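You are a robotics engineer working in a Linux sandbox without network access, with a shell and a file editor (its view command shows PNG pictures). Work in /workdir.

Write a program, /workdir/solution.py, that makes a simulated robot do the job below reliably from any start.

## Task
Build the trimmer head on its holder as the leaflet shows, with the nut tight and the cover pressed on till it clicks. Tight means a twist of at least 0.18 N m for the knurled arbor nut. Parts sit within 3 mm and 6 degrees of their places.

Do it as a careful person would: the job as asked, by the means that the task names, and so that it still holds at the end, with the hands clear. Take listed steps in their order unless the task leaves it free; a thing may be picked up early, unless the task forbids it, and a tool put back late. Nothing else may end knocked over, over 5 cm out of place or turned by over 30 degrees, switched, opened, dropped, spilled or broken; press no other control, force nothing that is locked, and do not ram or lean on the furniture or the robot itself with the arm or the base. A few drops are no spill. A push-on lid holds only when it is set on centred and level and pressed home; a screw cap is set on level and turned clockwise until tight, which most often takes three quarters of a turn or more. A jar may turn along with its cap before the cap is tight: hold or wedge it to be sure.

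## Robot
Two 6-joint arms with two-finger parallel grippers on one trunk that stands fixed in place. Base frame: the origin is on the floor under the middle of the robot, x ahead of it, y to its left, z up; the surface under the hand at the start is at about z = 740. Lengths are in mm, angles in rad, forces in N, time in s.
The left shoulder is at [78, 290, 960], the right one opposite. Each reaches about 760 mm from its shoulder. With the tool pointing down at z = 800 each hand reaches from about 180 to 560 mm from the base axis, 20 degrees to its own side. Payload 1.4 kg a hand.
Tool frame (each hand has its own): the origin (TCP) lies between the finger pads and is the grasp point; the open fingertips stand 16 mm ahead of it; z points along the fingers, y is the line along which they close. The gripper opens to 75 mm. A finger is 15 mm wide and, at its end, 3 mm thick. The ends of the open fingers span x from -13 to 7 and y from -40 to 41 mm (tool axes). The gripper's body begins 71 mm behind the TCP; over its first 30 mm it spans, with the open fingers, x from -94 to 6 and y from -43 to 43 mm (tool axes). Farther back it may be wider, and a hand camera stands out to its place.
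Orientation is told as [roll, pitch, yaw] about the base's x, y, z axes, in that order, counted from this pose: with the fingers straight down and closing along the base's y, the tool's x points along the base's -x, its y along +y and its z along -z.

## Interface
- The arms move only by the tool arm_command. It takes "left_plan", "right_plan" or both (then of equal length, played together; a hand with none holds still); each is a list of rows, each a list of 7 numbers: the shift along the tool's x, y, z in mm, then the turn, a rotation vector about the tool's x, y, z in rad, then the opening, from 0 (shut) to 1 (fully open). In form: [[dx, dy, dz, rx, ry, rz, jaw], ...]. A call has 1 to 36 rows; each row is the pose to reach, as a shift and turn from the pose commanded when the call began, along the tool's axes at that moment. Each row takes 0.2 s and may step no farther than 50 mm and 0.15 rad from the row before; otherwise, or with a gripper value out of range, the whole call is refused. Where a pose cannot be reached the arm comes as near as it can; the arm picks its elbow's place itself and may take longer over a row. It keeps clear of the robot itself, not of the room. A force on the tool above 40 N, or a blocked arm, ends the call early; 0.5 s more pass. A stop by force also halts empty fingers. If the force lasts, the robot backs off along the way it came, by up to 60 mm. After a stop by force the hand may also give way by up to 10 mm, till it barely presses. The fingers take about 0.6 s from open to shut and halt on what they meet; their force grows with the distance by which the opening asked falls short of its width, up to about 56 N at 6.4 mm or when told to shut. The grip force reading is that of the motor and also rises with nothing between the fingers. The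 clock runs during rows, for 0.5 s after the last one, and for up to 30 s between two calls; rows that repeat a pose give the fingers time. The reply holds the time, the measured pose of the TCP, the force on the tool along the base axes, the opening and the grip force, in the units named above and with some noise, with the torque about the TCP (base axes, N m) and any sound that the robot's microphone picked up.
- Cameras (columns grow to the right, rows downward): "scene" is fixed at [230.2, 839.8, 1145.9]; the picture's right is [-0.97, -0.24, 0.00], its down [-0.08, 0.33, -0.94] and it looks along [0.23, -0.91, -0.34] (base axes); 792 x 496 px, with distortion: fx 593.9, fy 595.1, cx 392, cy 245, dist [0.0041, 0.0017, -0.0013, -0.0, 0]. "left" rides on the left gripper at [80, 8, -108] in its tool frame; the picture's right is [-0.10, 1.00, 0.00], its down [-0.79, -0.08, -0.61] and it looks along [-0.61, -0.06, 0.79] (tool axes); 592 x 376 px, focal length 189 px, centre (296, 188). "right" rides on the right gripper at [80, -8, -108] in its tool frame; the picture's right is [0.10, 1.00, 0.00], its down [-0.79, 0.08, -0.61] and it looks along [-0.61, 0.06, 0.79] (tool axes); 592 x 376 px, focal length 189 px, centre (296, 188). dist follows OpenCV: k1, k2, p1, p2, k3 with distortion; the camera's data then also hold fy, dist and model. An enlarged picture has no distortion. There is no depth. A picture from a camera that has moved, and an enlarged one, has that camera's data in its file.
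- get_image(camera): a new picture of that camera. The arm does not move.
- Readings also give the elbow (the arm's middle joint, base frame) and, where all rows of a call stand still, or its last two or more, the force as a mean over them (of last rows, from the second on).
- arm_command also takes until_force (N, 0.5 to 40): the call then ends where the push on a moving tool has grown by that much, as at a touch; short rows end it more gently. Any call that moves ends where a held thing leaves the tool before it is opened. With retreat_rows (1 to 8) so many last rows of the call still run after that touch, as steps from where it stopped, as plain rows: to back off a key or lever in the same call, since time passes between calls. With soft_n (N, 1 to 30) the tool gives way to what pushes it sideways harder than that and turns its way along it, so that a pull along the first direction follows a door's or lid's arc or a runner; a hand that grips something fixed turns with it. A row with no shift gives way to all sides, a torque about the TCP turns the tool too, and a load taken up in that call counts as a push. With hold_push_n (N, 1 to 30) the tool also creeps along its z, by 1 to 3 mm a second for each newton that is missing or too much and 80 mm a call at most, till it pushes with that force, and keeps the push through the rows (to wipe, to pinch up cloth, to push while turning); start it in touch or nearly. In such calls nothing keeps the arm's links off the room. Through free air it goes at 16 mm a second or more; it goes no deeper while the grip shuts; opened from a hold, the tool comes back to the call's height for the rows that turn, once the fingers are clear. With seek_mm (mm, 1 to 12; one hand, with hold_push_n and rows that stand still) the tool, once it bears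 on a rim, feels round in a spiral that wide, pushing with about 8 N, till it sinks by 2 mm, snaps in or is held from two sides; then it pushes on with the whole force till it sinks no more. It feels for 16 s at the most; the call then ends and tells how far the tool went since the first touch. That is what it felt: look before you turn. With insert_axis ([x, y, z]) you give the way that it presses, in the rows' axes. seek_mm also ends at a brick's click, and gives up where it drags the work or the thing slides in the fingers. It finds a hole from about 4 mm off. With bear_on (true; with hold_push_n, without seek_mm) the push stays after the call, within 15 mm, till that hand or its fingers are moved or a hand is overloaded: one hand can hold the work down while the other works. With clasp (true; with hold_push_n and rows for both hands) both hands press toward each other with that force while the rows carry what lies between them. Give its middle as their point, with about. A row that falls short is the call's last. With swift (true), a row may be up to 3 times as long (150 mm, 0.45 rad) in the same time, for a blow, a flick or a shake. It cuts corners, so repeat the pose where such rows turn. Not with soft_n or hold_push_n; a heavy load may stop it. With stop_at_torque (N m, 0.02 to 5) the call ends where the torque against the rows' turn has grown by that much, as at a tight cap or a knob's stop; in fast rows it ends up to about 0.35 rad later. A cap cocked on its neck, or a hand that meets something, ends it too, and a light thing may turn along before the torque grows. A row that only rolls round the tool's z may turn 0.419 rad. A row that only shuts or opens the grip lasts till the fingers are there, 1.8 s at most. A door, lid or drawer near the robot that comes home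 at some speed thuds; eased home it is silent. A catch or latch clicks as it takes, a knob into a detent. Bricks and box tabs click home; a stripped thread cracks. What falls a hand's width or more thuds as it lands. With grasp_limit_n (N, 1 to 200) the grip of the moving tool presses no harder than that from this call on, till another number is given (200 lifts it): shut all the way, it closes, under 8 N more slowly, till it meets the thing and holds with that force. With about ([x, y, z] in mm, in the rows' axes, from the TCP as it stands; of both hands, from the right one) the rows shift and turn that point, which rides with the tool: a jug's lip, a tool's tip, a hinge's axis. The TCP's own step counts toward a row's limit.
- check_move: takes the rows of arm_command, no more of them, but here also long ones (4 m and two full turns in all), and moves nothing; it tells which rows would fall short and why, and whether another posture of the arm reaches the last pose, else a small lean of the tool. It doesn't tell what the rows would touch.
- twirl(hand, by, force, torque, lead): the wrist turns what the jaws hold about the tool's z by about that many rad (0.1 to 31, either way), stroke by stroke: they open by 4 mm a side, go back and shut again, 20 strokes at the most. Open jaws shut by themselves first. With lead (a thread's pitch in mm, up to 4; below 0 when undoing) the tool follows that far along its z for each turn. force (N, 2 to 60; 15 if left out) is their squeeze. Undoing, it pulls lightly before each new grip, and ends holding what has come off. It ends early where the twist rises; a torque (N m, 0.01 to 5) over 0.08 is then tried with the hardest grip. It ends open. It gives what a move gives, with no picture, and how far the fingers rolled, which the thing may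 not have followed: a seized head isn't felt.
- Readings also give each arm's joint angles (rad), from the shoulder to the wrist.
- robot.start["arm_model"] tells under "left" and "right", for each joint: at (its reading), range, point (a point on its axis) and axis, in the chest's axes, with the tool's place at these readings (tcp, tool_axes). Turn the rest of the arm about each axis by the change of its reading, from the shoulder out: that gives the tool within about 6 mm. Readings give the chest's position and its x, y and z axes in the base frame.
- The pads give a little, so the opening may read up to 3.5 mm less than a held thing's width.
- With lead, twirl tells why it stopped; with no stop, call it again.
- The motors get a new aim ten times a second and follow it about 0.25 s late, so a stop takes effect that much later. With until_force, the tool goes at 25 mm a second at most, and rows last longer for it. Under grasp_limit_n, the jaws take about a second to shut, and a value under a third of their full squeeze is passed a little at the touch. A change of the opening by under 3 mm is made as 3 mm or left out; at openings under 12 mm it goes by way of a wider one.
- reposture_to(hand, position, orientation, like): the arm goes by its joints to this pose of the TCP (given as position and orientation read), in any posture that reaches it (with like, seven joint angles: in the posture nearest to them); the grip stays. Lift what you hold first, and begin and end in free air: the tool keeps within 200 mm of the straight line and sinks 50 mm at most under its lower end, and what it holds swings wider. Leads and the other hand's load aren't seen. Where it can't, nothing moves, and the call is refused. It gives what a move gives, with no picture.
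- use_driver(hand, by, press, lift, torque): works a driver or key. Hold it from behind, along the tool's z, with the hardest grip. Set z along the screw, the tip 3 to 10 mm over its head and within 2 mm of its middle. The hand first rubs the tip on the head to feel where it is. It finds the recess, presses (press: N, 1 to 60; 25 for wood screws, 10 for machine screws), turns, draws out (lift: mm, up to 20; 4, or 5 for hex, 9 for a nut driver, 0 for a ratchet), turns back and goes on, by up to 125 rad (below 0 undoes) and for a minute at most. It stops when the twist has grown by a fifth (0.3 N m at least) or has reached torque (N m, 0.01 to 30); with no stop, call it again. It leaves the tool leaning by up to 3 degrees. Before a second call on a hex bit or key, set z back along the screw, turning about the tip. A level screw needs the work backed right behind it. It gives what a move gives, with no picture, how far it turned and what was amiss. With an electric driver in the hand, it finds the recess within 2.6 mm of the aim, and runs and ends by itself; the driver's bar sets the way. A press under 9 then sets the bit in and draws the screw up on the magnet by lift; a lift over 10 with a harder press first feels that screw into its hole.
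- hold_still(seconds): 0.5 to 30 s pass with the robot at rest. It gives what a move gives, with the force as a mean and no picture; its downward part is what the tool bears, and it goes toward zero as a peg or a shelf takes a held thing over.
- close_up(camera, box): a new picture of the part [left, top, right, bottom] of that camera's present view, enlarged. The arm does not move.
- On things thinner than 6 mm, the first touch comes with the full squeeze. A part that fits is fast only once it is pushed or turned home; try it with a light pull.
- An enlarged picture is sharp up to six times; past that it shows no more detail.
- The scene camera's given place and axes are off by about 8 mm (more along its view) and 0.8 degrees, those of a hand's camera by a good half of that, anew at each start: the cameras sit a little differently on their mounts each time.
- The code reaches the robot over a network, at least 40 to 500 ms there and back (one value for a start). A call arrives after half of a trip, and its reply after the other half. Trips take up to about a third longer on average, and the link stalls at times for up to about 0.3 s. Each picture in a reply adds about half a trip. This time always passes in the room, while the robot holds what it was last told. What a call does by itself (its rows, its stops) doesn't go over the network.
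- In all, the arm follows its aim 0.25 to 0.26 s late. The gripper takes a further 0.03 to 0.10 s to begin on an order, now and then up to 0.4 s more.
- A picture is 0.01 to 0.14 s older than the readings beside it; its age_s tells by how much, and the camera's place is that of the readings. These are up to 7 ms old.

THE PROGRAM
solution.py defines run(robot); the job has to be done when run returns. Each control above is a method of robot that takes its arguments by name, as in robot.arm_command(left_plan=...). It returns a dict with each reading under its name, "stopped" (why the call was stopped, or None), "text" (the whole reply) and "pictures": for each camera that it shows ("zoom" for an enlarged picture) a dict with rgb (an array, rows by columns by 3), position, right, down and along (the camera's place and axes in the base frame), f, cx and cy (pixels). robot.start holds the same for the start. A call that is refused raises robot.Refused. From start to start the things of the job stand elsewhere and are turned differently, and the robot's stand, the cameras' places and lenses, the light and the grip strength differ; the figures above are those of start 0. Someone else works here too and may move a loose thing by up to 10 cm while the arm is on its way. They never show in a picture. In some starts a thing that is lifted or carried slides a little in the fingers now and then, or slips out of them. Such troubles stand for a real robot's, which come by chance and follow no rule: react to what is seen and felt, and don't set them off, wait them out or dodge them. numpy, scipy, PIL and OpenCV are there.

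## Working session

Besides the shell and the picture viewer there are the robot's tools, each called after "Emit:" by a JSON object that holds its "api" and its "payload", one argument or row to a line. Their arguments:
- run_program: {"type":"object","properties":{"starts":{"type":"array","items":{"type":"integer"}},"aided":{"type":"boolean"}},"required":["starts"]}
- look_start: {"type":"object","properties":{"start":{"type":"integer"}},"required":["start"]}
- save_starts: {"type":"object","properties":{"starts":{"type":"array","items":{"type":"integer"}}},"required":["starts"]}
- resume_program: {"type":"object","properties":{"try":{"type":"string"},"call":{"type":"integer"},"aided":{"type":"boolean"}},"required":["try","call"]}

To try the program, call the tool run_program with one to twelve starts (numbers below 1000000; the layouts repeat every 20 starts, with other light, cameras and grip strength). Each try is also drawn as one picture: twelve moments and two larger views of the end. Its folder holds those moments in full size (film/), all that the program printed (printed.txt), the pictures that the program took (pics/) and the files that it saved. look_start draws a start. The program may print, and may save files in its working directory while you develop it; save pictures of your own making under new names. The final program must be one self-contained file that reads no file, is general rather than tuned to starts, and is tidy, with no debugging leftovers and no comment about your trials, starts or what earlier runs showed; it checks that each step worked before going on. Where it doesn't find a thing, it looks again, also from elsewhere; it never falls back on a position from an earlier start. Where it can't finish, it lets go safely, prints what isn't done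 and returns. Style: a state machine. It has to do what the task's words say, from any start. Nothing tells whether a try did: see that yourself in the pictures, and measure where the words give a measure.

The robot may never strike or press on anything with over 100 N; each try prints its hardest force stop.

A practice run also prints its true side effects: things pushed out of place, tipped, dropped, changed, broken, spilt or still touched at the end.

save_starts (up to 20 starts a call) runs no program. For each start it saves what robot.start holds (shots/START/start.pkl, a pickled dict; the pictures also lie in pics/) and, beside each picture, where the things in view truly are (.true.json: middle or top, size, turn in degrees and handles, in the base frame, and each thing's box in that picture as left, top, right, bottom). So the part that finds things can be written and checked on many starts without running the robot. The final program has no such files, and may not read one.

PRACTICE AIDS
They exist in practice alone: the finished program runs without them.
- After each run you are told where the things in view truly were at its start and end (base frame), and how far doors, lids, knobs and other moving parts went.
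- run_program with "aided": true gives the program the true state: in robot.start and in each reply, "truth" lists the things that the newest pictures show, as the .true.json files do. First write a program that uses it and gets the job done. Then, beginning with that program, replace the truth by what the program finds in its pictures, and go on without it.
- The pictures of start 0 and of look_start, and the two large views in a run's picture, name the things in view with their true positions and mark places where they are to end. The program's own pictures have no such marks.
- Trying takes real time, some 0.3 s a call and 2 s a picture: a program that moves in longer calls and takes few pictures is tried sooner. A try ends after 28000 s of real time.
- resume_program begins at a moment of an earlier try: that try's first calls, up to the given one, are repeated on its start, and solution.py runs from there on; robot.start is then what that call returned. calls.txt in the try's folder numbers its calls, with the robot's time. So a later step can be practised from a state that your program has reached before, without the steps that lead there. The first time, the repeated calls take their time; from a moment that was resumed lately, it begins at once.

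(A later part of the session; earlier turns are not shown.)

View /tmp/m.png

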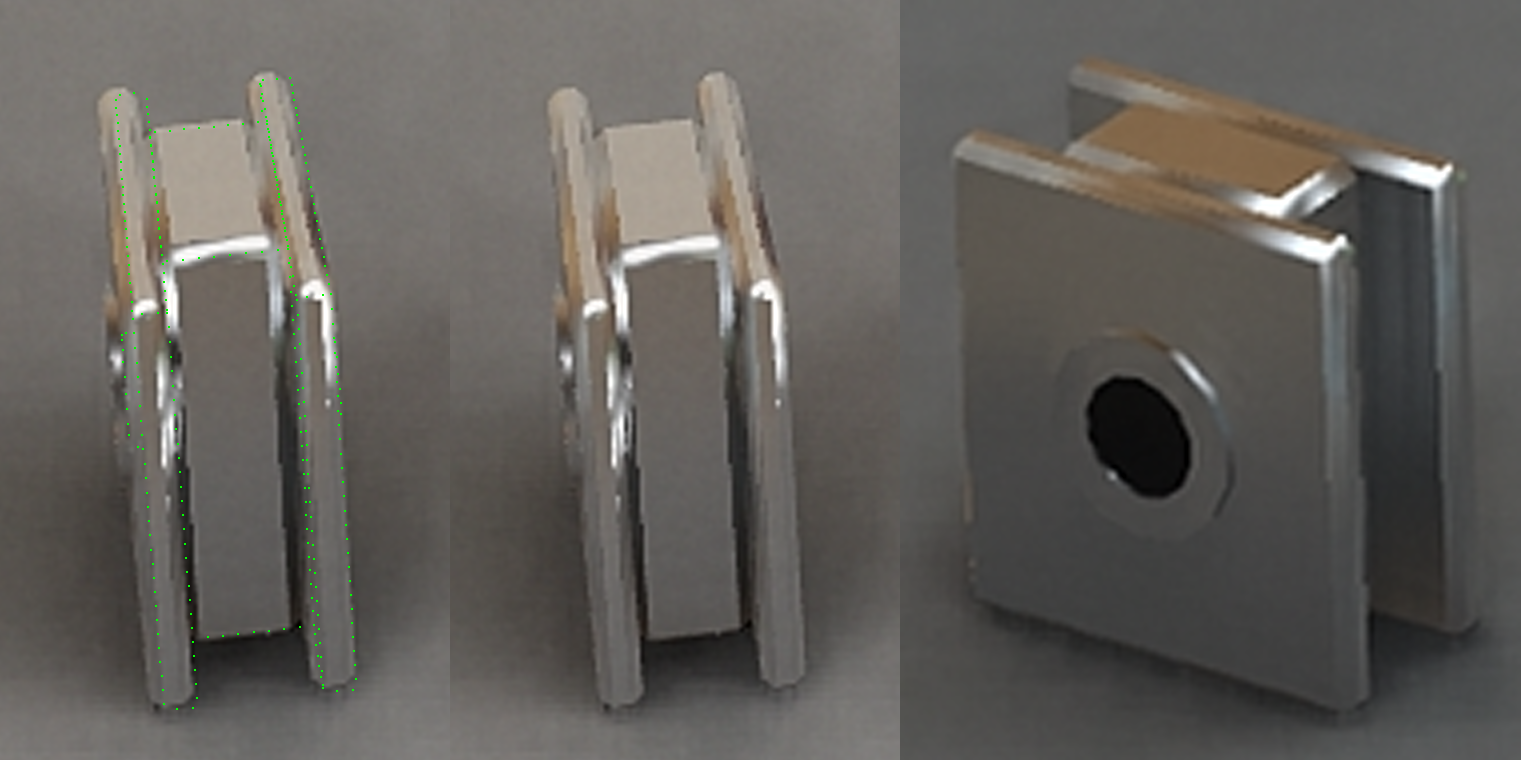

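```bash
cd /workdir; ls; wc -l src/*.py dev/wrap.py; cat build.sh show.sh; cat src/10_geom.py src/20_mesh.py src/30_parts.py
```

```text
__pycache__
build.sh
dev
mont.py
pics
runs
shots
show.sh
solution.py
src
start0
   77 src/10_geom.py
  110 src/20_mesh.py
  121 src/30_parts.py
  296 src/40_vision.py
   22 src/45_camera.py
  240 src/50_arm.py
  207 src/60_bench.py
  358 src/70_job.py
   70 dev/wrap.py
 1501 total
#!/bin/bash
# build.sh final | build.sh [STOP] [RESUME pickle] [state]
cd /workdir
if [ "$1" = final ]; then cat src/[0-9]*.py | grep -v '#DEV' > solution.py
else (cat src/[0-9]*.py dev/wrap.py; echo "STOP='$1'; RESUME='${2:+/workdir/runs/$2}'; RESUME_STATE='$3'") > solution.py; fi
python -m py_compile solution.py
#!/bin/bash
# show.sh [dir] : the log without the vision lines
d=${1:+/workdir/runs/$1}; d=${d:-$(ls -d /workdir/runs/* | tail -1)}; echo $d
grep -v "guess\|candidates\|confirmed\|  v[0-9][0-9][0-9] " $d/log.txt | cut -c1-${W:-150}
from dataclasses import dataclass
from itertools import product

import cv2
import numpy as np
from scipy.spatial.transform import Rotation

# ---------------------------------------------------------------- geometry (mm, rad)

BENCH_Z = 740.0
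UP = np.array([0.0, 0.0, 1.0])
DOWN = np.diag([-1.0, 1.0, -1.0])
DEG = np.pi / 180
SIDE = {"left": 1, "right": -1}


def rot(vector):
    return cv2.Rodrigues(np.asarray(vector, float))[0]


def rotvec(matrix):
    return Rotation.from_matrix(matrix).as_rotvec()


def frame(place=(0, 0, 0), axes=None):
    T = np.eye(4)
    T[:3, 3] = place
    if axes is not None:
        T[:3, :3] = axes
    return T


def shift(x=0.0, y=0.0, z=0.0):
    return frame((x, y, z))


def turn(x=0.0, y=0.0, z=0.0):
    return frame(axes=rot((x, y, z)))


def inv(T):
    return frame(-T[:3, :3].T @ T[:3, 3], T[:3, :3].T)


def apply(T, points):
    return np.asarray(points, float) @ T[:3, :3].T + T[:3, 3]


def as_vector(T):
    return np.r_[T[:3, 3], rotvec(T[:3, :3])]


def as_frame(vector):
    return frame(vector[:3], rot(vector[3:]))


def blend(A, B, part):
    """The pose that lies the given part of the way from A to B."""
    return A @ as_frame(as_vector(inv(A) @ B) * part)


def heading(T):
    return np.arctan2(T[1, 0] - T[0, 1], T[0, 0] + T[1, 1])


def tilt(T):
    return np.arccos(np.clip(T[2, 2], -1, 1))


def wrap(angle, period=2 * np.pi):
    return (angle + period / 2) % period - period / 2


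def upright(place, yaw=0.0):
    return frame(place, rot((0, 0, yaw)))


# ---------------------------------------------------------------- shapes


def loft(rings, closed=False, crease=35):
    """A solid through rings of points that run counter-clockwise; capped unless closed on itself."""
    count, n = len(rings), len(rings[0])
    faces = []
    for k in range(count if closed else count - 1):
        a, b = k * n, (k + 1) % count * n
        for i in range(n):
            j = (i + 1) % n
            faces += [(a + i, a + j, b + j), (a + i, b + j, b + i)]
    if not closed:
        top = (count - 1) * n
        for i in range(1, n - 1):
            faces += [(0, i + 1, i), (top, top + i, top + i + 1)]
    return np.concatenate(rings).astype(float), np.array(faces), crease


def lathe(profile, sides=32, closed=False, crease=35):
    angles = np.arange(sides) * 2 * np.pi / sides
    rings = [np.c_[r * np.cos(angles), r * np.sin(angles), np.full(sides, z)] for r, z in profile]
    return loft(rings, closed, crease)


def prism(outline, low, high, crease=35):
    return loft([np.c_[outline, np.full(len(outline), z)] for z in (low, high)], crease=crease)


def oblong(x, y, cut=0.0):
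    if not cut:
        return np.array([(x, y), (-x, y), (-x, -y), (x, -y)], float)
    half = np.array([(x, y - cut), (x - cut, y), (cut - x, y), (-x, y - cut)], float)
    return np.r_[half, -half]


def bevelled(x, y, low, high, cut, crease=35):
    levels = ((cut, low), (0, low + cut), (0, high - cut), (cut, high))
    rings = [np.c_[oblong(x - d, y - d, cut - 0.6 * d), np.full(8, z)] for d, z in levels]
    return loft(rings, crease=crease)


def placed(solid, T):
    return apply(T, solid[0]), solid[1], solid[2]


class Shape:
    """A triangle mesh that tells which of its edges show from a viewpoint.

    Solids with a crease of None only hide things and give no edges of their own."""

    def __init__(self, solids):
        vertices, faces, creases, count = [], [], [], 0
        for points, triangles, crease in solids:
            vertices.append(points)
            faces.append(triangles + count)
            creases += [crease] * len(triangles)
            count += len(points)
        self.vertices, self.faces = np.concatenate(vertices), np.concatenate(faces)
        corners = self.vertices[self.faces]
        normals = np.cross(corners[:, 1] - corners[:, 0], corners[:, 2] - corners[:, 0])
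        self.normals = normals / (np.linalg.norm(normals, axis=1, keepdims=True) + 1e-12)
        self.anchors = corners[:, 0]
        owner = {(f[i], f[(i + 1) % 3]): k for k, f in enumerate(self.faces.tolist()) for i in range(3)}
        edges = np.array([(a, b, k, owner[b, a]) for (a, b), k in owner.items()
                          if a < b and (b, a) in owner and creases[k] is not None], int).reshape(-1, 4)
        bend = np.sum(self.normals[edges[:, 2]] * self.normals[edges[:, 3]], axis=1)
        self.edges = edges[bend < 0.9999]
        self.sharp = bend[bend < 0.9999] < np.cos(np.array([creases[k] for k in self.edges[:, 2]]) * DEG)
        self.middle = (self.vertices.min(0) + self.vertices.max(0)) / 2
        self.radius = np.linalg.norm(self.vertices - self.middle, axis=1).max()

    def facing(self, eye):
        return np.sum(self.normals * (eye - self.anchors), axis=1) > 0

    def contour(self, eye, spacing):
        """Points on the creases and the silhouette seen from eye, and the edges' directions there."""
        front = self.facing(eye)
        one, other = front[self.edges[:, 2]], front[self.edges[:, 3]]
        edges = self.edges[(one != other) | (self.sharp & one)]
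        starts = self.vertices[edges[:, 0]]
        spans = self.vertices[edges[:, 1]] - starts
        lengths = np.linalg.norm(spans, axis=1) + 1e-9
        ends = np.cumsum(lengths)
        marks = np.arange(spacing / 2, lengths.sum(), spacing)
        k = np.searchsorted(ends, marks)
        parts = (1 - (ends[k] - marks) / lengths[k])[:, None]
        return starts[k] + spans[k] * parts, spans[k] / lengths[k, None]

    def hides(self, eye, points, slack=0.5):
        """Which of the points lie behind this shape as seen from eye (all in the shape's frame)."""
        hidden = np.zeros(len(points), bool)
        rays = points - eye
        reach = np.linalg.norm(rays, axis=1)
        rays = rays / reach[:, None]
        near = np.flatnonzero(np.linalg.norm(np.cross(rays, self.middle - eye), axis=1) < self.radius)
        if not len(near):
            return hidden
        front = self.facing(eye)
        a, b, c = np.moveaxis(self.vertices[self.faces[front]] - eye, 1, 0)
        inside = np.ones((len(near), len(a)), bool)
        for p, q in ((a, b), (b, c), (c, a)):
            inside &= rays[near] @ np.cross(p, q).T <= 1e-9
        i, k = np.nonzero(inside)
        normals = self.normals[front][k]
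        depth = np.sum(normals * a[k], axis=1) / (np.sum(normals * rays[near[i]], axis=1) - 1e-12)
        hidden[near[i[(depth > 0) & (depth < reach[near[i]] - slack)]]] = True
        return hidden


# ---------------------------------------------------------------- the things (origin: middle of the foot)


def holder_shape():
    solids = [
        bevelled(55, 65, 0, 6, 1.5, crease=70),
        bevelled(28, 32, 5, 24, 3.5, crease=70),
        lathe([(26, 24), (26, 32), (22, 35), (22, 48)], crease=30),
        bevelled(6.6, 9.6, 46, 55, 1.3, crease=70),
        lathe([(4.1, 55), (4.1, 69)], 16),
        placed(prism(oblong(5.6, 28.1), 0, 0.2), shift(-28, 0, 14.8) @ turn(y=-90 * DEG)),
        placed(lathe([(17, 10), (17, 80), (14, 80), (14, 118)], 12, crease=None), shift(z=22) @ turn(y=82 * DEG)),
    ]
    for x, y in oblong(44, 54):
        solids += [placed(lathe([(6.9, 6), (6.9, 7)], 16), shift(x, y)),
                   placed(lathe([(5.2, 7), (5.2, 13)], 6), shift(x, y))]
    return Shape(solids)


def housing_shape():
    hole = oblong(10, 7, 2)
    rim = 22 * hole / np.linalg.norm(hole, axis=1, keepdims=True)
    points, faces, _ = loft([np.c_[ring, np.full(8, z)] for ring, z in ((rim, 4), (hole, 4), (hole, 0), (rim, 0))])
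    floor = [(points, faces[:48], 60), lathe([(47.7, 0), (47.7, 4), (14, 4), (14, 0)], closed=True, crease=None)]
    section = np.array([(45, 0, 0), (45, 0, 38), (48, 0, 38), (48, 0, 0)])
    wall = loft([section @ rot((0, 0, a)).T for a in np.linspace(20 * DEG, 160 * DEG, 13)])
    ear = np.array([(6.4, 16), (17.4, 16), (17.4, 38), (7.4, 38), (6.4, 36)])
    outward = frame((42.5, 0, 0), [[0, 0, 1], [1, 0, 0], [0, 1, 0]])
    half = [wall] + [placed(prism(outline, 0, 5, crease=50), outward)
                     for outline in (ear, ear[::-1] * [-1, 1], oblong(17.4, 6.5) + [0, 9.5])]
    return Shape(floor + half + [placed(solid, turn(z=np.pi)) for solid in half])


def eyelet_shape():
    flanges = [placed(prism(oblong(0.8, 9.85), 0, 20.9), shift(x)) for x in (-3.8, 3.8)]
    bore = placed(lathe([(2.65, -5.25), (2.65, 5.25)], 12), shift(z=10.4) @ turn(y=90 * DEG))
    return Shape(flanges + [prism(oblong(3, 5.8), 0.5, 20.9), bore])


def spring_shape():
    wire = np.array([(9.6 + 1.15 * np.sin(a), 0, 1.1 + 1.15 * np.cos(a)) for a in np.arange(6) * np.pi / 3])
    return Shape([loft([apply(upright(UP * 4.36 * np.clip(turns - 0.5, 0, 5), 2 * np.pi * turns), wire)
                        for turns in np.linspace(0, 6, 85)], crease=179)])


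def finger_shape():
    """The finger on the tool's +y side, its tip's inner face at y = 0, with its share of the gripper's body."""
    levels = ((-27, 6, -46.6, 2, 14.5), (-10, 6, -30.7, 0.85, 7.5), (14.5, 6, -8, -0.1, 3.3), (16, 5.5, -5.3, -0.1, 3))
    rings = [np.array([(far, inner, z), (near, inner, z), (near - 1, outer, z), (far, outer - 0.7, z)])
             for z, near, far, inner, outer in levels]
    points, faces, _ = loft(rings)
    root = [np.array([(far, 3, z), (6, 3, z), (6, 25, z), (far, 25, z)]) for z, far in ((-62, -96), (-45, -84))]
    return Shape([(points, np.r_[faces[:-4], faces[-3::2]], 179), loft(root + rings[:1], crease=None)])


def body_shape():
    return Shape([placed(prism(oblong(51, 43), -82, -60, crease=None), shift(-44)),
                  placed(lathe([(30, -200), (30, -82)], 8, crease=None), shift(-44))])


def is_purple(red, green, blue):
    return green < 0.75 * np.minimum(red, blue)


def is_warm(red, green, blue):
    return blue < 0.5 * red


def is_plain(red, green, blue):
    return (blue > 0.55 * red) & (green > 0.8 * np.minimum(red, blue))


@dataclass(frozen=True)
class Kind:
    """What is known of a part beforehand; heights are in mm."""

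    name: str
    shape: Shape
    radius: float
    height: float
    tint: object            # test that the part's colour passes
    share: float = 0.6      # how much of its picture has that colour, at least
    clear: float = 0.25     # the support that tells it from other things
    period: float = 0       # the turn after which it looks the same; 0 if it is round
    grip_height: float = 0  # where the fingertips take it
    grip_width: float = 0
    grip_aside: float = 0   # distance of the grip from the part's axis
    squeeze: float = 20     # N
    entry: float = 0        # height of its foot on the holder when it first meets what guides it
    seat: float = 0         # height of its foot on the holder when it is home

    @property
    def keyed(self):
        """Whether it only fits two ways round."""
        return self.period == np.pi

    def yaws(self, step):
        """The turns at which it has to be tried in a search."""
        return np.arange(0, self.period, step) if self.period else [0.0]


HOLDER = Kind("holder", holder_shape(), 85, 69, is_plain, period=2 * np.pi)
CUP = Kind("guard cup", Shape([lathe([(28, 0), (28, 13), (12, 13), (12, 10), (25, 10), (25, 0)], closed=True)]),
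           28, 13, is_plain, grip_height=9.5, grip_width=56, entry=48, seat=38)
HOUSING = Kind("spool housing", housing_shape(), 48, 38, is_purple, share=0.4, period=np.pi,
               grip_height=24, grip_width=4, grip_aside=46.3, squeeze=30, entry=55, seat=51)
NUT = Kind("arbor nut", Shape([lathe([(13.65, 0), (13.65, 16), (7.85, 16), (7.85, 21.5), (6.75, 23)], 24, crease=45)]),
           13.65, 23, is_warm, share=0.4, grip_height=11.5, grip_width=27.3, entry=69, seat=55)
EYELET = Kind("line eyelet", eyelet_shape(), 11, 21, is_plain, clear=0.3, period=np.pi,
              grip_height=12.5, grip_width=10, squeeze=30, entry=89, seat=67)
SPRING = Kind("spool spring", spring_shape(), 10.7, 24, is_plain, clear=0.2, period=2 * np.pi,
              grip_height=16, grip_width=21.3, squeeze=12, entry=78, seat=71)
SPOOL = Kind("wound spool", Shape([lathe([(38.5, 0), (38.5, 3), (34.7, 3), (34.7, 23), (38.5, 23), (38.5, 26),
                                          (20, 26), (20, 54), (17, 60)], crease=45)]),
             38.5, 60, is_warm, share=0.1, grip_height=44, grip_width=40, entry=95, seat=60)
COVER = Kind("spool cover", Shape([lathe([(54.5, 0), (54.5, 10), (27, 10), (27, 21), (21, 21), (21, 7), (50, 7),
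                                          (50, 0)], closed=True)]),
             54.5, 21, is_plain, grip_height=19, grip_width=54, squeeze=30, entry=118, seat=82)
FINGER, BODY = finger_shape(), body_shape()
```

```bash
cd /workdir; cat src/40_vision.py src/45_camera.py
```

```text
# ---------------------------------------------------------------- fitting shapes to pictures

EDGE_FLOOR, EDGE_FULL = 3.0, 12.0


def edge_quality(strength):
    excess = np.maximum(strength - EDGE_FLOOR, 0)
    return excess / (excess + EDGE_FULL)


class Node:
    """A pose in a tree of frames. Its six unknowns are shifts along and turns about its own axes."""

    units = np.repeat([1, DEG], 3)

    def __init__(self, local, parent=None, shape=None):
        self.local, self.parent, self.shape = local, parent, shape

    @property
    def pose(self):
        return self.local if self.parent is None else self.parent.pose @ self.local

    def chain(self):
        return [self] + (self.parent.chain() if self.parent else [])

    def twists(self):
        """For each unknown a column: how the base's origin moves and how things turn with it."""
        pose = self.pose
        axes = pose[:3, :3]
        return np.block([[axes, np.cross(pose[:3, 3], axes.T).T], [np.zeros((3, 3)), axes]])

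    def nudge(self, step):
        self.local = self.local @ as_frame(step)


class View:
    """One picture, tied to the node of the camera that took it."""

    def __init__(self, picture, node):
        self.node, self.rgb = node, np.asarray(picture["rgb"])
        self.f, self.centre = picture["f"], np.array([picture["cx"], picture["cy"]]) - 0.5
        self.size = np.array(self.rgb.shape[1::-1])
        self.tones = np.sqrt(self.rgb.astype(np.float32) + 6) * 16
        self.levels = {}

    def project(self, points):
        local = apply(inv(self.node.pose), points)
        depth = np.maximum(local[..., 2:], 1e-3)
        return self.centre + self.f * local[..., :2] / depth, depth[..., 0]

    def scale(self, thing):
        """Pixels to the mm at the thing."""
        return self.f / max(self.project(apply(thing.pose, thing.shape.middle))[1], 30)

    def within(self, pixels, border=0.0):
        return np.all((pixels >= border) & (pixels <= self.size - 1 - border), axis=-1)

    def smoothed(self, blur):
        if blur not in self.levels:
            self.levels[blur] = cv2.GaussianBlur(self.tones, (0, 0), blur)
        return self.levels[blur]

    def outline(self, thing, others=(), step=4.0, limit=500):
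        """The visible edge points of a thing in its own frame, and their normals in the picture."""
        pose, eye = thing.pose, self.node.pose[:3, 3]
        spacing = max(step / self.scale(thing), thing.shape.radius * 25 / limit)
        points, along = thing.shape.contour(apply(inv(pose), eye), spacing)
        world = apply(pose, points)
        pixels, depth = self.project(world)
        tangents = (self.project(apply(pose, points + along * 0.1))[0] - pixels) * depth[:, None] / self.f * 10
        length = np.linalg.norm(tangents, axis=1)
        keep = self.within(pixels, 3) & (depth > 10) & (length > 0.25)
        for other in dict.fromkeys([thing, *others]):
            back = inv(other.pose)
            keep[keep] = ~other.shape.hides(apply(back, eye), apply(back, world[keep]))
        return points[keep], tangents[keep, ::-1] * [1, -1] / length[keep, None]

    def profiles(self, pixels, normals, reach, blur):
        """The strength of the edge at each offset along the normals, and those offsets."""
        step = max(0.5, blur / 2)
        offsets = np.arange(-np.ceil(reach / step) - 2, np.ceil(reach / step) + 3) * step
        line = pixels[:, None] + offsets[:, None] * normals[:, None]
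        tangents = normals[:, None, ::-1] * [1, -1]
        left, middle, right = (
            cv2.remap(self.smoothed(blur), (line + tangents * k * (0.7 + blur)).astype(np.float32), None,
                      cv2.INTER_CUBIC, borderMode=cv2.BORDER_REPLICATE) for k in (-1, 0, 1))
        mean = (left + middle + right) / 3
        across = np.linalg.norm(mean[:, 2:] - mean[:, :-2], axis=2) / (2 * step)
        along = np.linalg.norm(right - left, axis=2)[:, 1:-1] / (2 * (0.7 + blur))
        return across * across ** 2 / (across ** 2 + 4 * along ** 2 + 1e-6) * (0.6 + blur), offsets[1:-1]

    def colours(self, pixels):
        u, v = pixels[self.within(pixels)].astype(int).T
        return self.smoothed(1.4)[v, u]

    def tinted(self, kind, pose):
        """The share of a part's picture that has its colour."""
        corners = self.project(apply(pose, kind.shape.vertices))[0]
        mask = np.zeros(self.rgb.shape[:2], np.uint8)
        cv2.fillConvexPoly(mask, cv2.convexHull(np.clip(corners, -1e4, 1e4).astype(np.int32)), 1)
        return float(kind.tint(*self.rgb[mask > 0].T.astype(float)).sum() / max(mask.sum(), 1))

    def edge_maps(self, shrink):
        """For eight directions, how much each place of the shrunken picture looks like such an edge."""
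        if ("maps", shrink) not in self.levels:
            size = np.round(self.size / shrink).astype(int)
            small = cv2.GaussianBlur(cv2.resize(self.tones, size, interpolation=cv2.INTER_AREA), (0, 0), 0.6)
            gx, gy = (cv2.Sobel(small, -1, *order) / 8 for order in ((1, 0), (0, 1)))
            slopes = [np.linalg.norm(gx * np.cos(a) + gy * np.sin(a), axis=2) for a in np.arange(8) * np.pi / 8]
            maps = [edge_quality(1.4 * (slopes[k] - 1.5 * slopes[k - 4])).astype(np.float32) for k in range(8)]
            maps = [cv2.GaussianBlur(m, (0, 0), 0.7) - 0.7 * cv2.GaussianBlur(m, (0, 0), 4) for m in maps]
            maps = np.pad(np.array(maps)[:, 1:-1, 1:-1], ((0, 0), (1, 1), (1, 1)))
            self.levels["maps", shrink] = maps, size / self.size
        return self.levels["maps", shrink]


class Match:
    """The edges found near a thing's outline in one view."""

    def __init__(self, view, thing, others, reach):
        self.view, self.thing = view, thing
        blur = 0.8 if reach < 9 else 1.4 if reach < 25 else 2.4
        self.points, self.normals = view.outline(thing, others)
        self.pixels = view.project(apply(thing.pose, self.points))[0]
        if not len(self.points):
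            self.offsets = self.quality = np.zeros((0, 1))
            return
        strength, offsets = view.profiles(self.pixels, self.normals, reach, blur)
        before, peak, after = strength[:, :-2], strength[:, 1:-1], strength[:, 2:]
        quality = edge_quality(peak) * ((peak >= before) & (peak > after))
        fine = np.clip((before - after) / (2 * (before - 2 * peak + after) - 1e-9), -0.5, 0.5)
        best = np.argsort(-quality, axis=1)[:, :6]
        self.quality = np.take_along_axis(quality, best, 1)
        self.offsets = np.take_along_axis(offsets[1:-1] + fine * (offsets[1] - offsets[0]), best, 1)

    def residuals(self, width):
        """Each point's distance to its likely edge, and its weight."""
        self.world = apply(self.thing.pose, self.points)
        pixels, self.depth = self.view.project(self.world)
        gaps = self.offsets - np.sum((pixels - self.pixels) * self.normals, axis=1)[:, None]
        likely = self.quality * np.exp(-0.5 * (gaps / width) ** 2)
        total = likely.sum(1)
        self.support = likely.max(1)
        return (likely * gaps).sum(1) / (total + 1e-9), total / (total + 0.25)

    def slopes(self):
        """How the residuals change with each point's place in the base frame."""
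        camera = self.view.node.pose
        local = apply(inv(camera), self.world)
        inward = -np.sum(self.normals * local[:, :2], axis=1) / self.depth
        return (np.c_[self.normals, inward] * self.view.f / self.depth[:, None]) @ camera[:3, :3].T


class Belief:
    """A Kalman filter over the unknowns of many nodes, fed with the edges in pictures."""

    def __init__(self):
        self.blocks, self.covariance = {}, np.zeros((0, 0))

    def assume(self, node, spread):
        """Forget what was learnt of the node's error and give it this spread (mm and degrees)."""
        if node not in self.blocks:
            self.blocks[node] = slice(len(self.covariance), len(self.covariance) + 6)
            self.covariance = np.pad(self.covariance, (0, 6))
        self.covariance[self.blocks[node]] = self.covariance[:, self.blocks[node]] = 0
        self.loosen(node, np.maximum(spread, 1e-3))

    def loosen(self, node, spread):
        self.covariance[self.blocks[node], self.blocks[node]] += np.diag((spread * node.units) ** 2)

    def remember(self):
        return self.covariance.copy(), {node: dict(vars(node)) for node in self.blocks}

    def recall(self, memory):
        self.covariance = memory[0].copy()
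        for node, state in memory[1].items():
            vars(node).update(state)

    def twists(self, thing, seen_from):
        """How the thing moves against another node with each unknown."""
        twists = np.zeros((6, len(self.covariance)))
        for sign, end in ((1, thing), (-1, seen_from)):
            for node in end.chain():
                if node in self.blocks:
                    twists[:, self.blocks[node]] += sign * node.twists()
        return twists

    def observe(self, view, thing, pose):
        """Learn that the thing shows in the view about where it would at this pose."""
        here, there = (apply(T, thing.shape.middle) for T in (thing.pose, pose))
        ray = there - view.node.pose[:3, 3]
        across = np.linalg.svd(ray[None])[2][1:]
        rows = np.c_[across, np.cross(here, across)] @ self.twists(thing, view.node)
        gain = self.covariance @ rows.T @ np.linalg.inv(rows @ self.covariance @ rows.T + np.eye(2) * 1.2 ** 2)
        self.correct(gain @ across @ (there - here))
        self.covariance = self.covariance - gain @ rows @ self.covariance

    def correct(self, step):
        for node, block in self.blocks.items():
            node.nudge(step[block])

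    def doubt(self, view, thing):
        """The spread, in pixels, of where the thing shows in the view."""
        world = apply(thing.pose, thing.shape.middle + np.r_[np.eye(3), -np.eye(3)] * thing.shape.radius / 2)
        twists, camera = self.twists(thing, view.node), view.node.pose
        across = [np.c_[np.tile(axis, (6, 1)), np.cross(world, axis)] @ twists for axis in camera[:3, :2].T]
        variance = sum(np.sum(rows @ self.covariance * rows, axis=1).mean() for rows in across)
        return np.sqrt(variance) * view.f / max(view.project(world)[1].mean(), 50)

    def fit(self, pairs, others=(), widest=np.inf):
        """Move the nodes till the outlines of the (view, thing) pairs lie on edges; gives each one's support.

        The others may hide the things. Edges are sought no farther than widest (mm) from an outline."""
        scales = [view.scale(thing) for view, thing in pairs]
        doubts = [min(2 * self.doubt(*pair), widest * scale, 60) for pair, scale in zip(pairs, scales)]
        stiffness, moved = np.linalg.inv(self.covariance), np.zeros(len(self.covariance))
        for shrink in (1, 2.3, 5, 12, 30):
            finest = [max(0.5 * scale, 2.5) for scale in scales]
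            spans = np.maximum(np.array(doubts) / shrink, finest)
            matches = [Match(view, thing, others, 1.3 * span) for (view, thing), span in zip(pairs, spans)]
            for part in (0.6, 0.5, 0.4, 0.3, 0.25, 0.25):
                normal, pull = stiffness.copy(), -stiffness @ moved
                for match, span in zip(matches, spans):
                    width = max(span * part, 0.7)
                    gaps, weights = match.residuals(width)
                    weights = weights / (width ** 2 * (2 + weights.sum() / 100))
                    slopes = match.slopes()
                    rows = np.c_[slopes, np.cross(match.world, slopes)]
                    twists = self.twists(match.thing, match.view.node)
                    normal += twists.T @ (rows.T @ (rows * weights[:, None])) @ twists
                    pull += twists.T @ (rows.T @ (gaps * weights))
                step = np.linalg.solve(normal, pull)
                moved += step
                self.correct(step)
            if np.all(spans <= finest):
                break
        covariance = np.linalg.inv(normal)
        self.covariance = (covariance + covariance.T) / 2
        return [float(match.support.sum() / max(len(match.support), 15)) for match in matches]


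def own_share(pixels, normals):
    """Weights under which edges that fall on one line of the picture count only once."""
    gaps = pixels[:, None] - pixels
    distances = np.linalg.norm(gaps, axis=2)
    spacing = np.median(np.diagonal(distances, 1))
    across = np.sum(gaps * normals[:, None], axis=2)
    overlap = np.maximum(1 - distances / (2.5 * spacing + 1), 0) * np.exp(-across ** 2 / 2) * (normals @ normals.T) ** 4
    return np.minimum((2.5 + 1 / spacing) / overlap.sum(1), 1.2)


def evidence(view, thing, others):
    """How many of the picture's edges the thing explains where it is."""
    match = Match(view, thing, others, 3.0)
    if len(match.points) < 12:
        return 0.0
    match.residuals(max(0.15 * view.scale(thing), 0.7))
    return float(own_share(match.pixels / 3, match.normals) @ (match.support - 0.05))


def scan(view, thing, reach, yaws=(0.0,), others=(), grain=1.0, level=True):
    """Try the thing at offsets, level or else across the view; gives each turn's best score and pose, best first."""
    start, camera = thing.pose, view.node.pose
    maps, factor = view.edge_maps(max(1.0, np.round(grain * view.scale(thing) * 1.5) / 2))
    steps = np.arange(-reach, reach + grain / 2, grain)
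    offsets = np.stack(np.meshgrid(steps, steps, [0.0]), -1).reshape(-1, 3)
    if not level:
        ray = apply(start, thing.shape.middle) - camera[:3, 3]
        offsets = offsets @ np.linalg.svd(ray[None])[2][::-1]
    shifts = (offsets @ camera[:3, :3]).astype(np.float32).T[:, :, None]
    found, count = [], 8.0
    for yaw in yaws:
        pose = frame(start[:3, 3], rot((0, 0, yaw)) @ start[:3, :3])
        points, normals = view.outline(Node(pose, shape=thing.shape), others, step=2.0, limit=200)
        count += len(points) / len(yaws)
        if len(points) < 12:
            found.append((0.0, pose))
            continue
        directions = np.round(np.arctan2(normals[:, 1], normals[:, 0]) * 8 / np.pi).astype(int) % 8
        x, y, depth = apply(inv(camera) @ pose, points).astype(np.float32).T[:, None] + shifts
        u, v = (np.clip((along * view.f / np.maximum(depth, 1) + middle + 0.5) * k, 0, size - 1).astype(int)
                for along, middle, k, size in zip((x, y), view.centre, factor, maps.shape[:0:-1]))
        scores = maps[directions, v, u] @ own_share(view.project(apply(pose, points))[0] * factor, normals)
        found.append((float(scores.max()), frame(offsets[scores.argmax()]) @ pose))
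    return [(score / count, pose) for score, pose in sorted(found, key=lambda entry: -entry[0])]


def distinct(found, apart):
    """The poses of the best-scoring entries, without those that are not apart from a better one."""
    poses = []
    for _, pose in sorted(found, key=lambda entry: -entry[0]):
        if all(apart(pose, other) for other in poses):
            poses.append(pose)
    return poses


class Camera(Node):
    def __init__(self, name, picture, local, parent=None):
        super().__init__(local, parent)
        self.name, self.whole = name, View(picture, self)

    def box(self, robot, middle, zoom):
        """An enlarged picture around a pixel of the whole view."""
        half = self.whole.size / np.clip(zoom, 1.05, 6) / 2
        middle = np.clip(middle, half, self.whole.size - half)
        reply = robot.close_up(camera=self.name, box=np.r_[middle - half, middle + half].tolist())
        return View(reply["pictures"]["zoom"], self)

    def frame_in(self, robot, points, margin):
        """The closest picture of these points and so many mm around them; None if they are out of sight."""
        pixels, depth = self.whole.project(points)
        if depth.min() < 20 or not self.whole.within(pixels.mean(0)):
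            return None
        border = margin * self.whole.f / depth.mean()
        low, high = np.maximum(pixels.min(0) - border, 0), np.minimum(pixels.max(0) + border, self.whole.size)
        return self.box(robot, (low + high) / 2, (self.whole.size / (high - low)).min())
```

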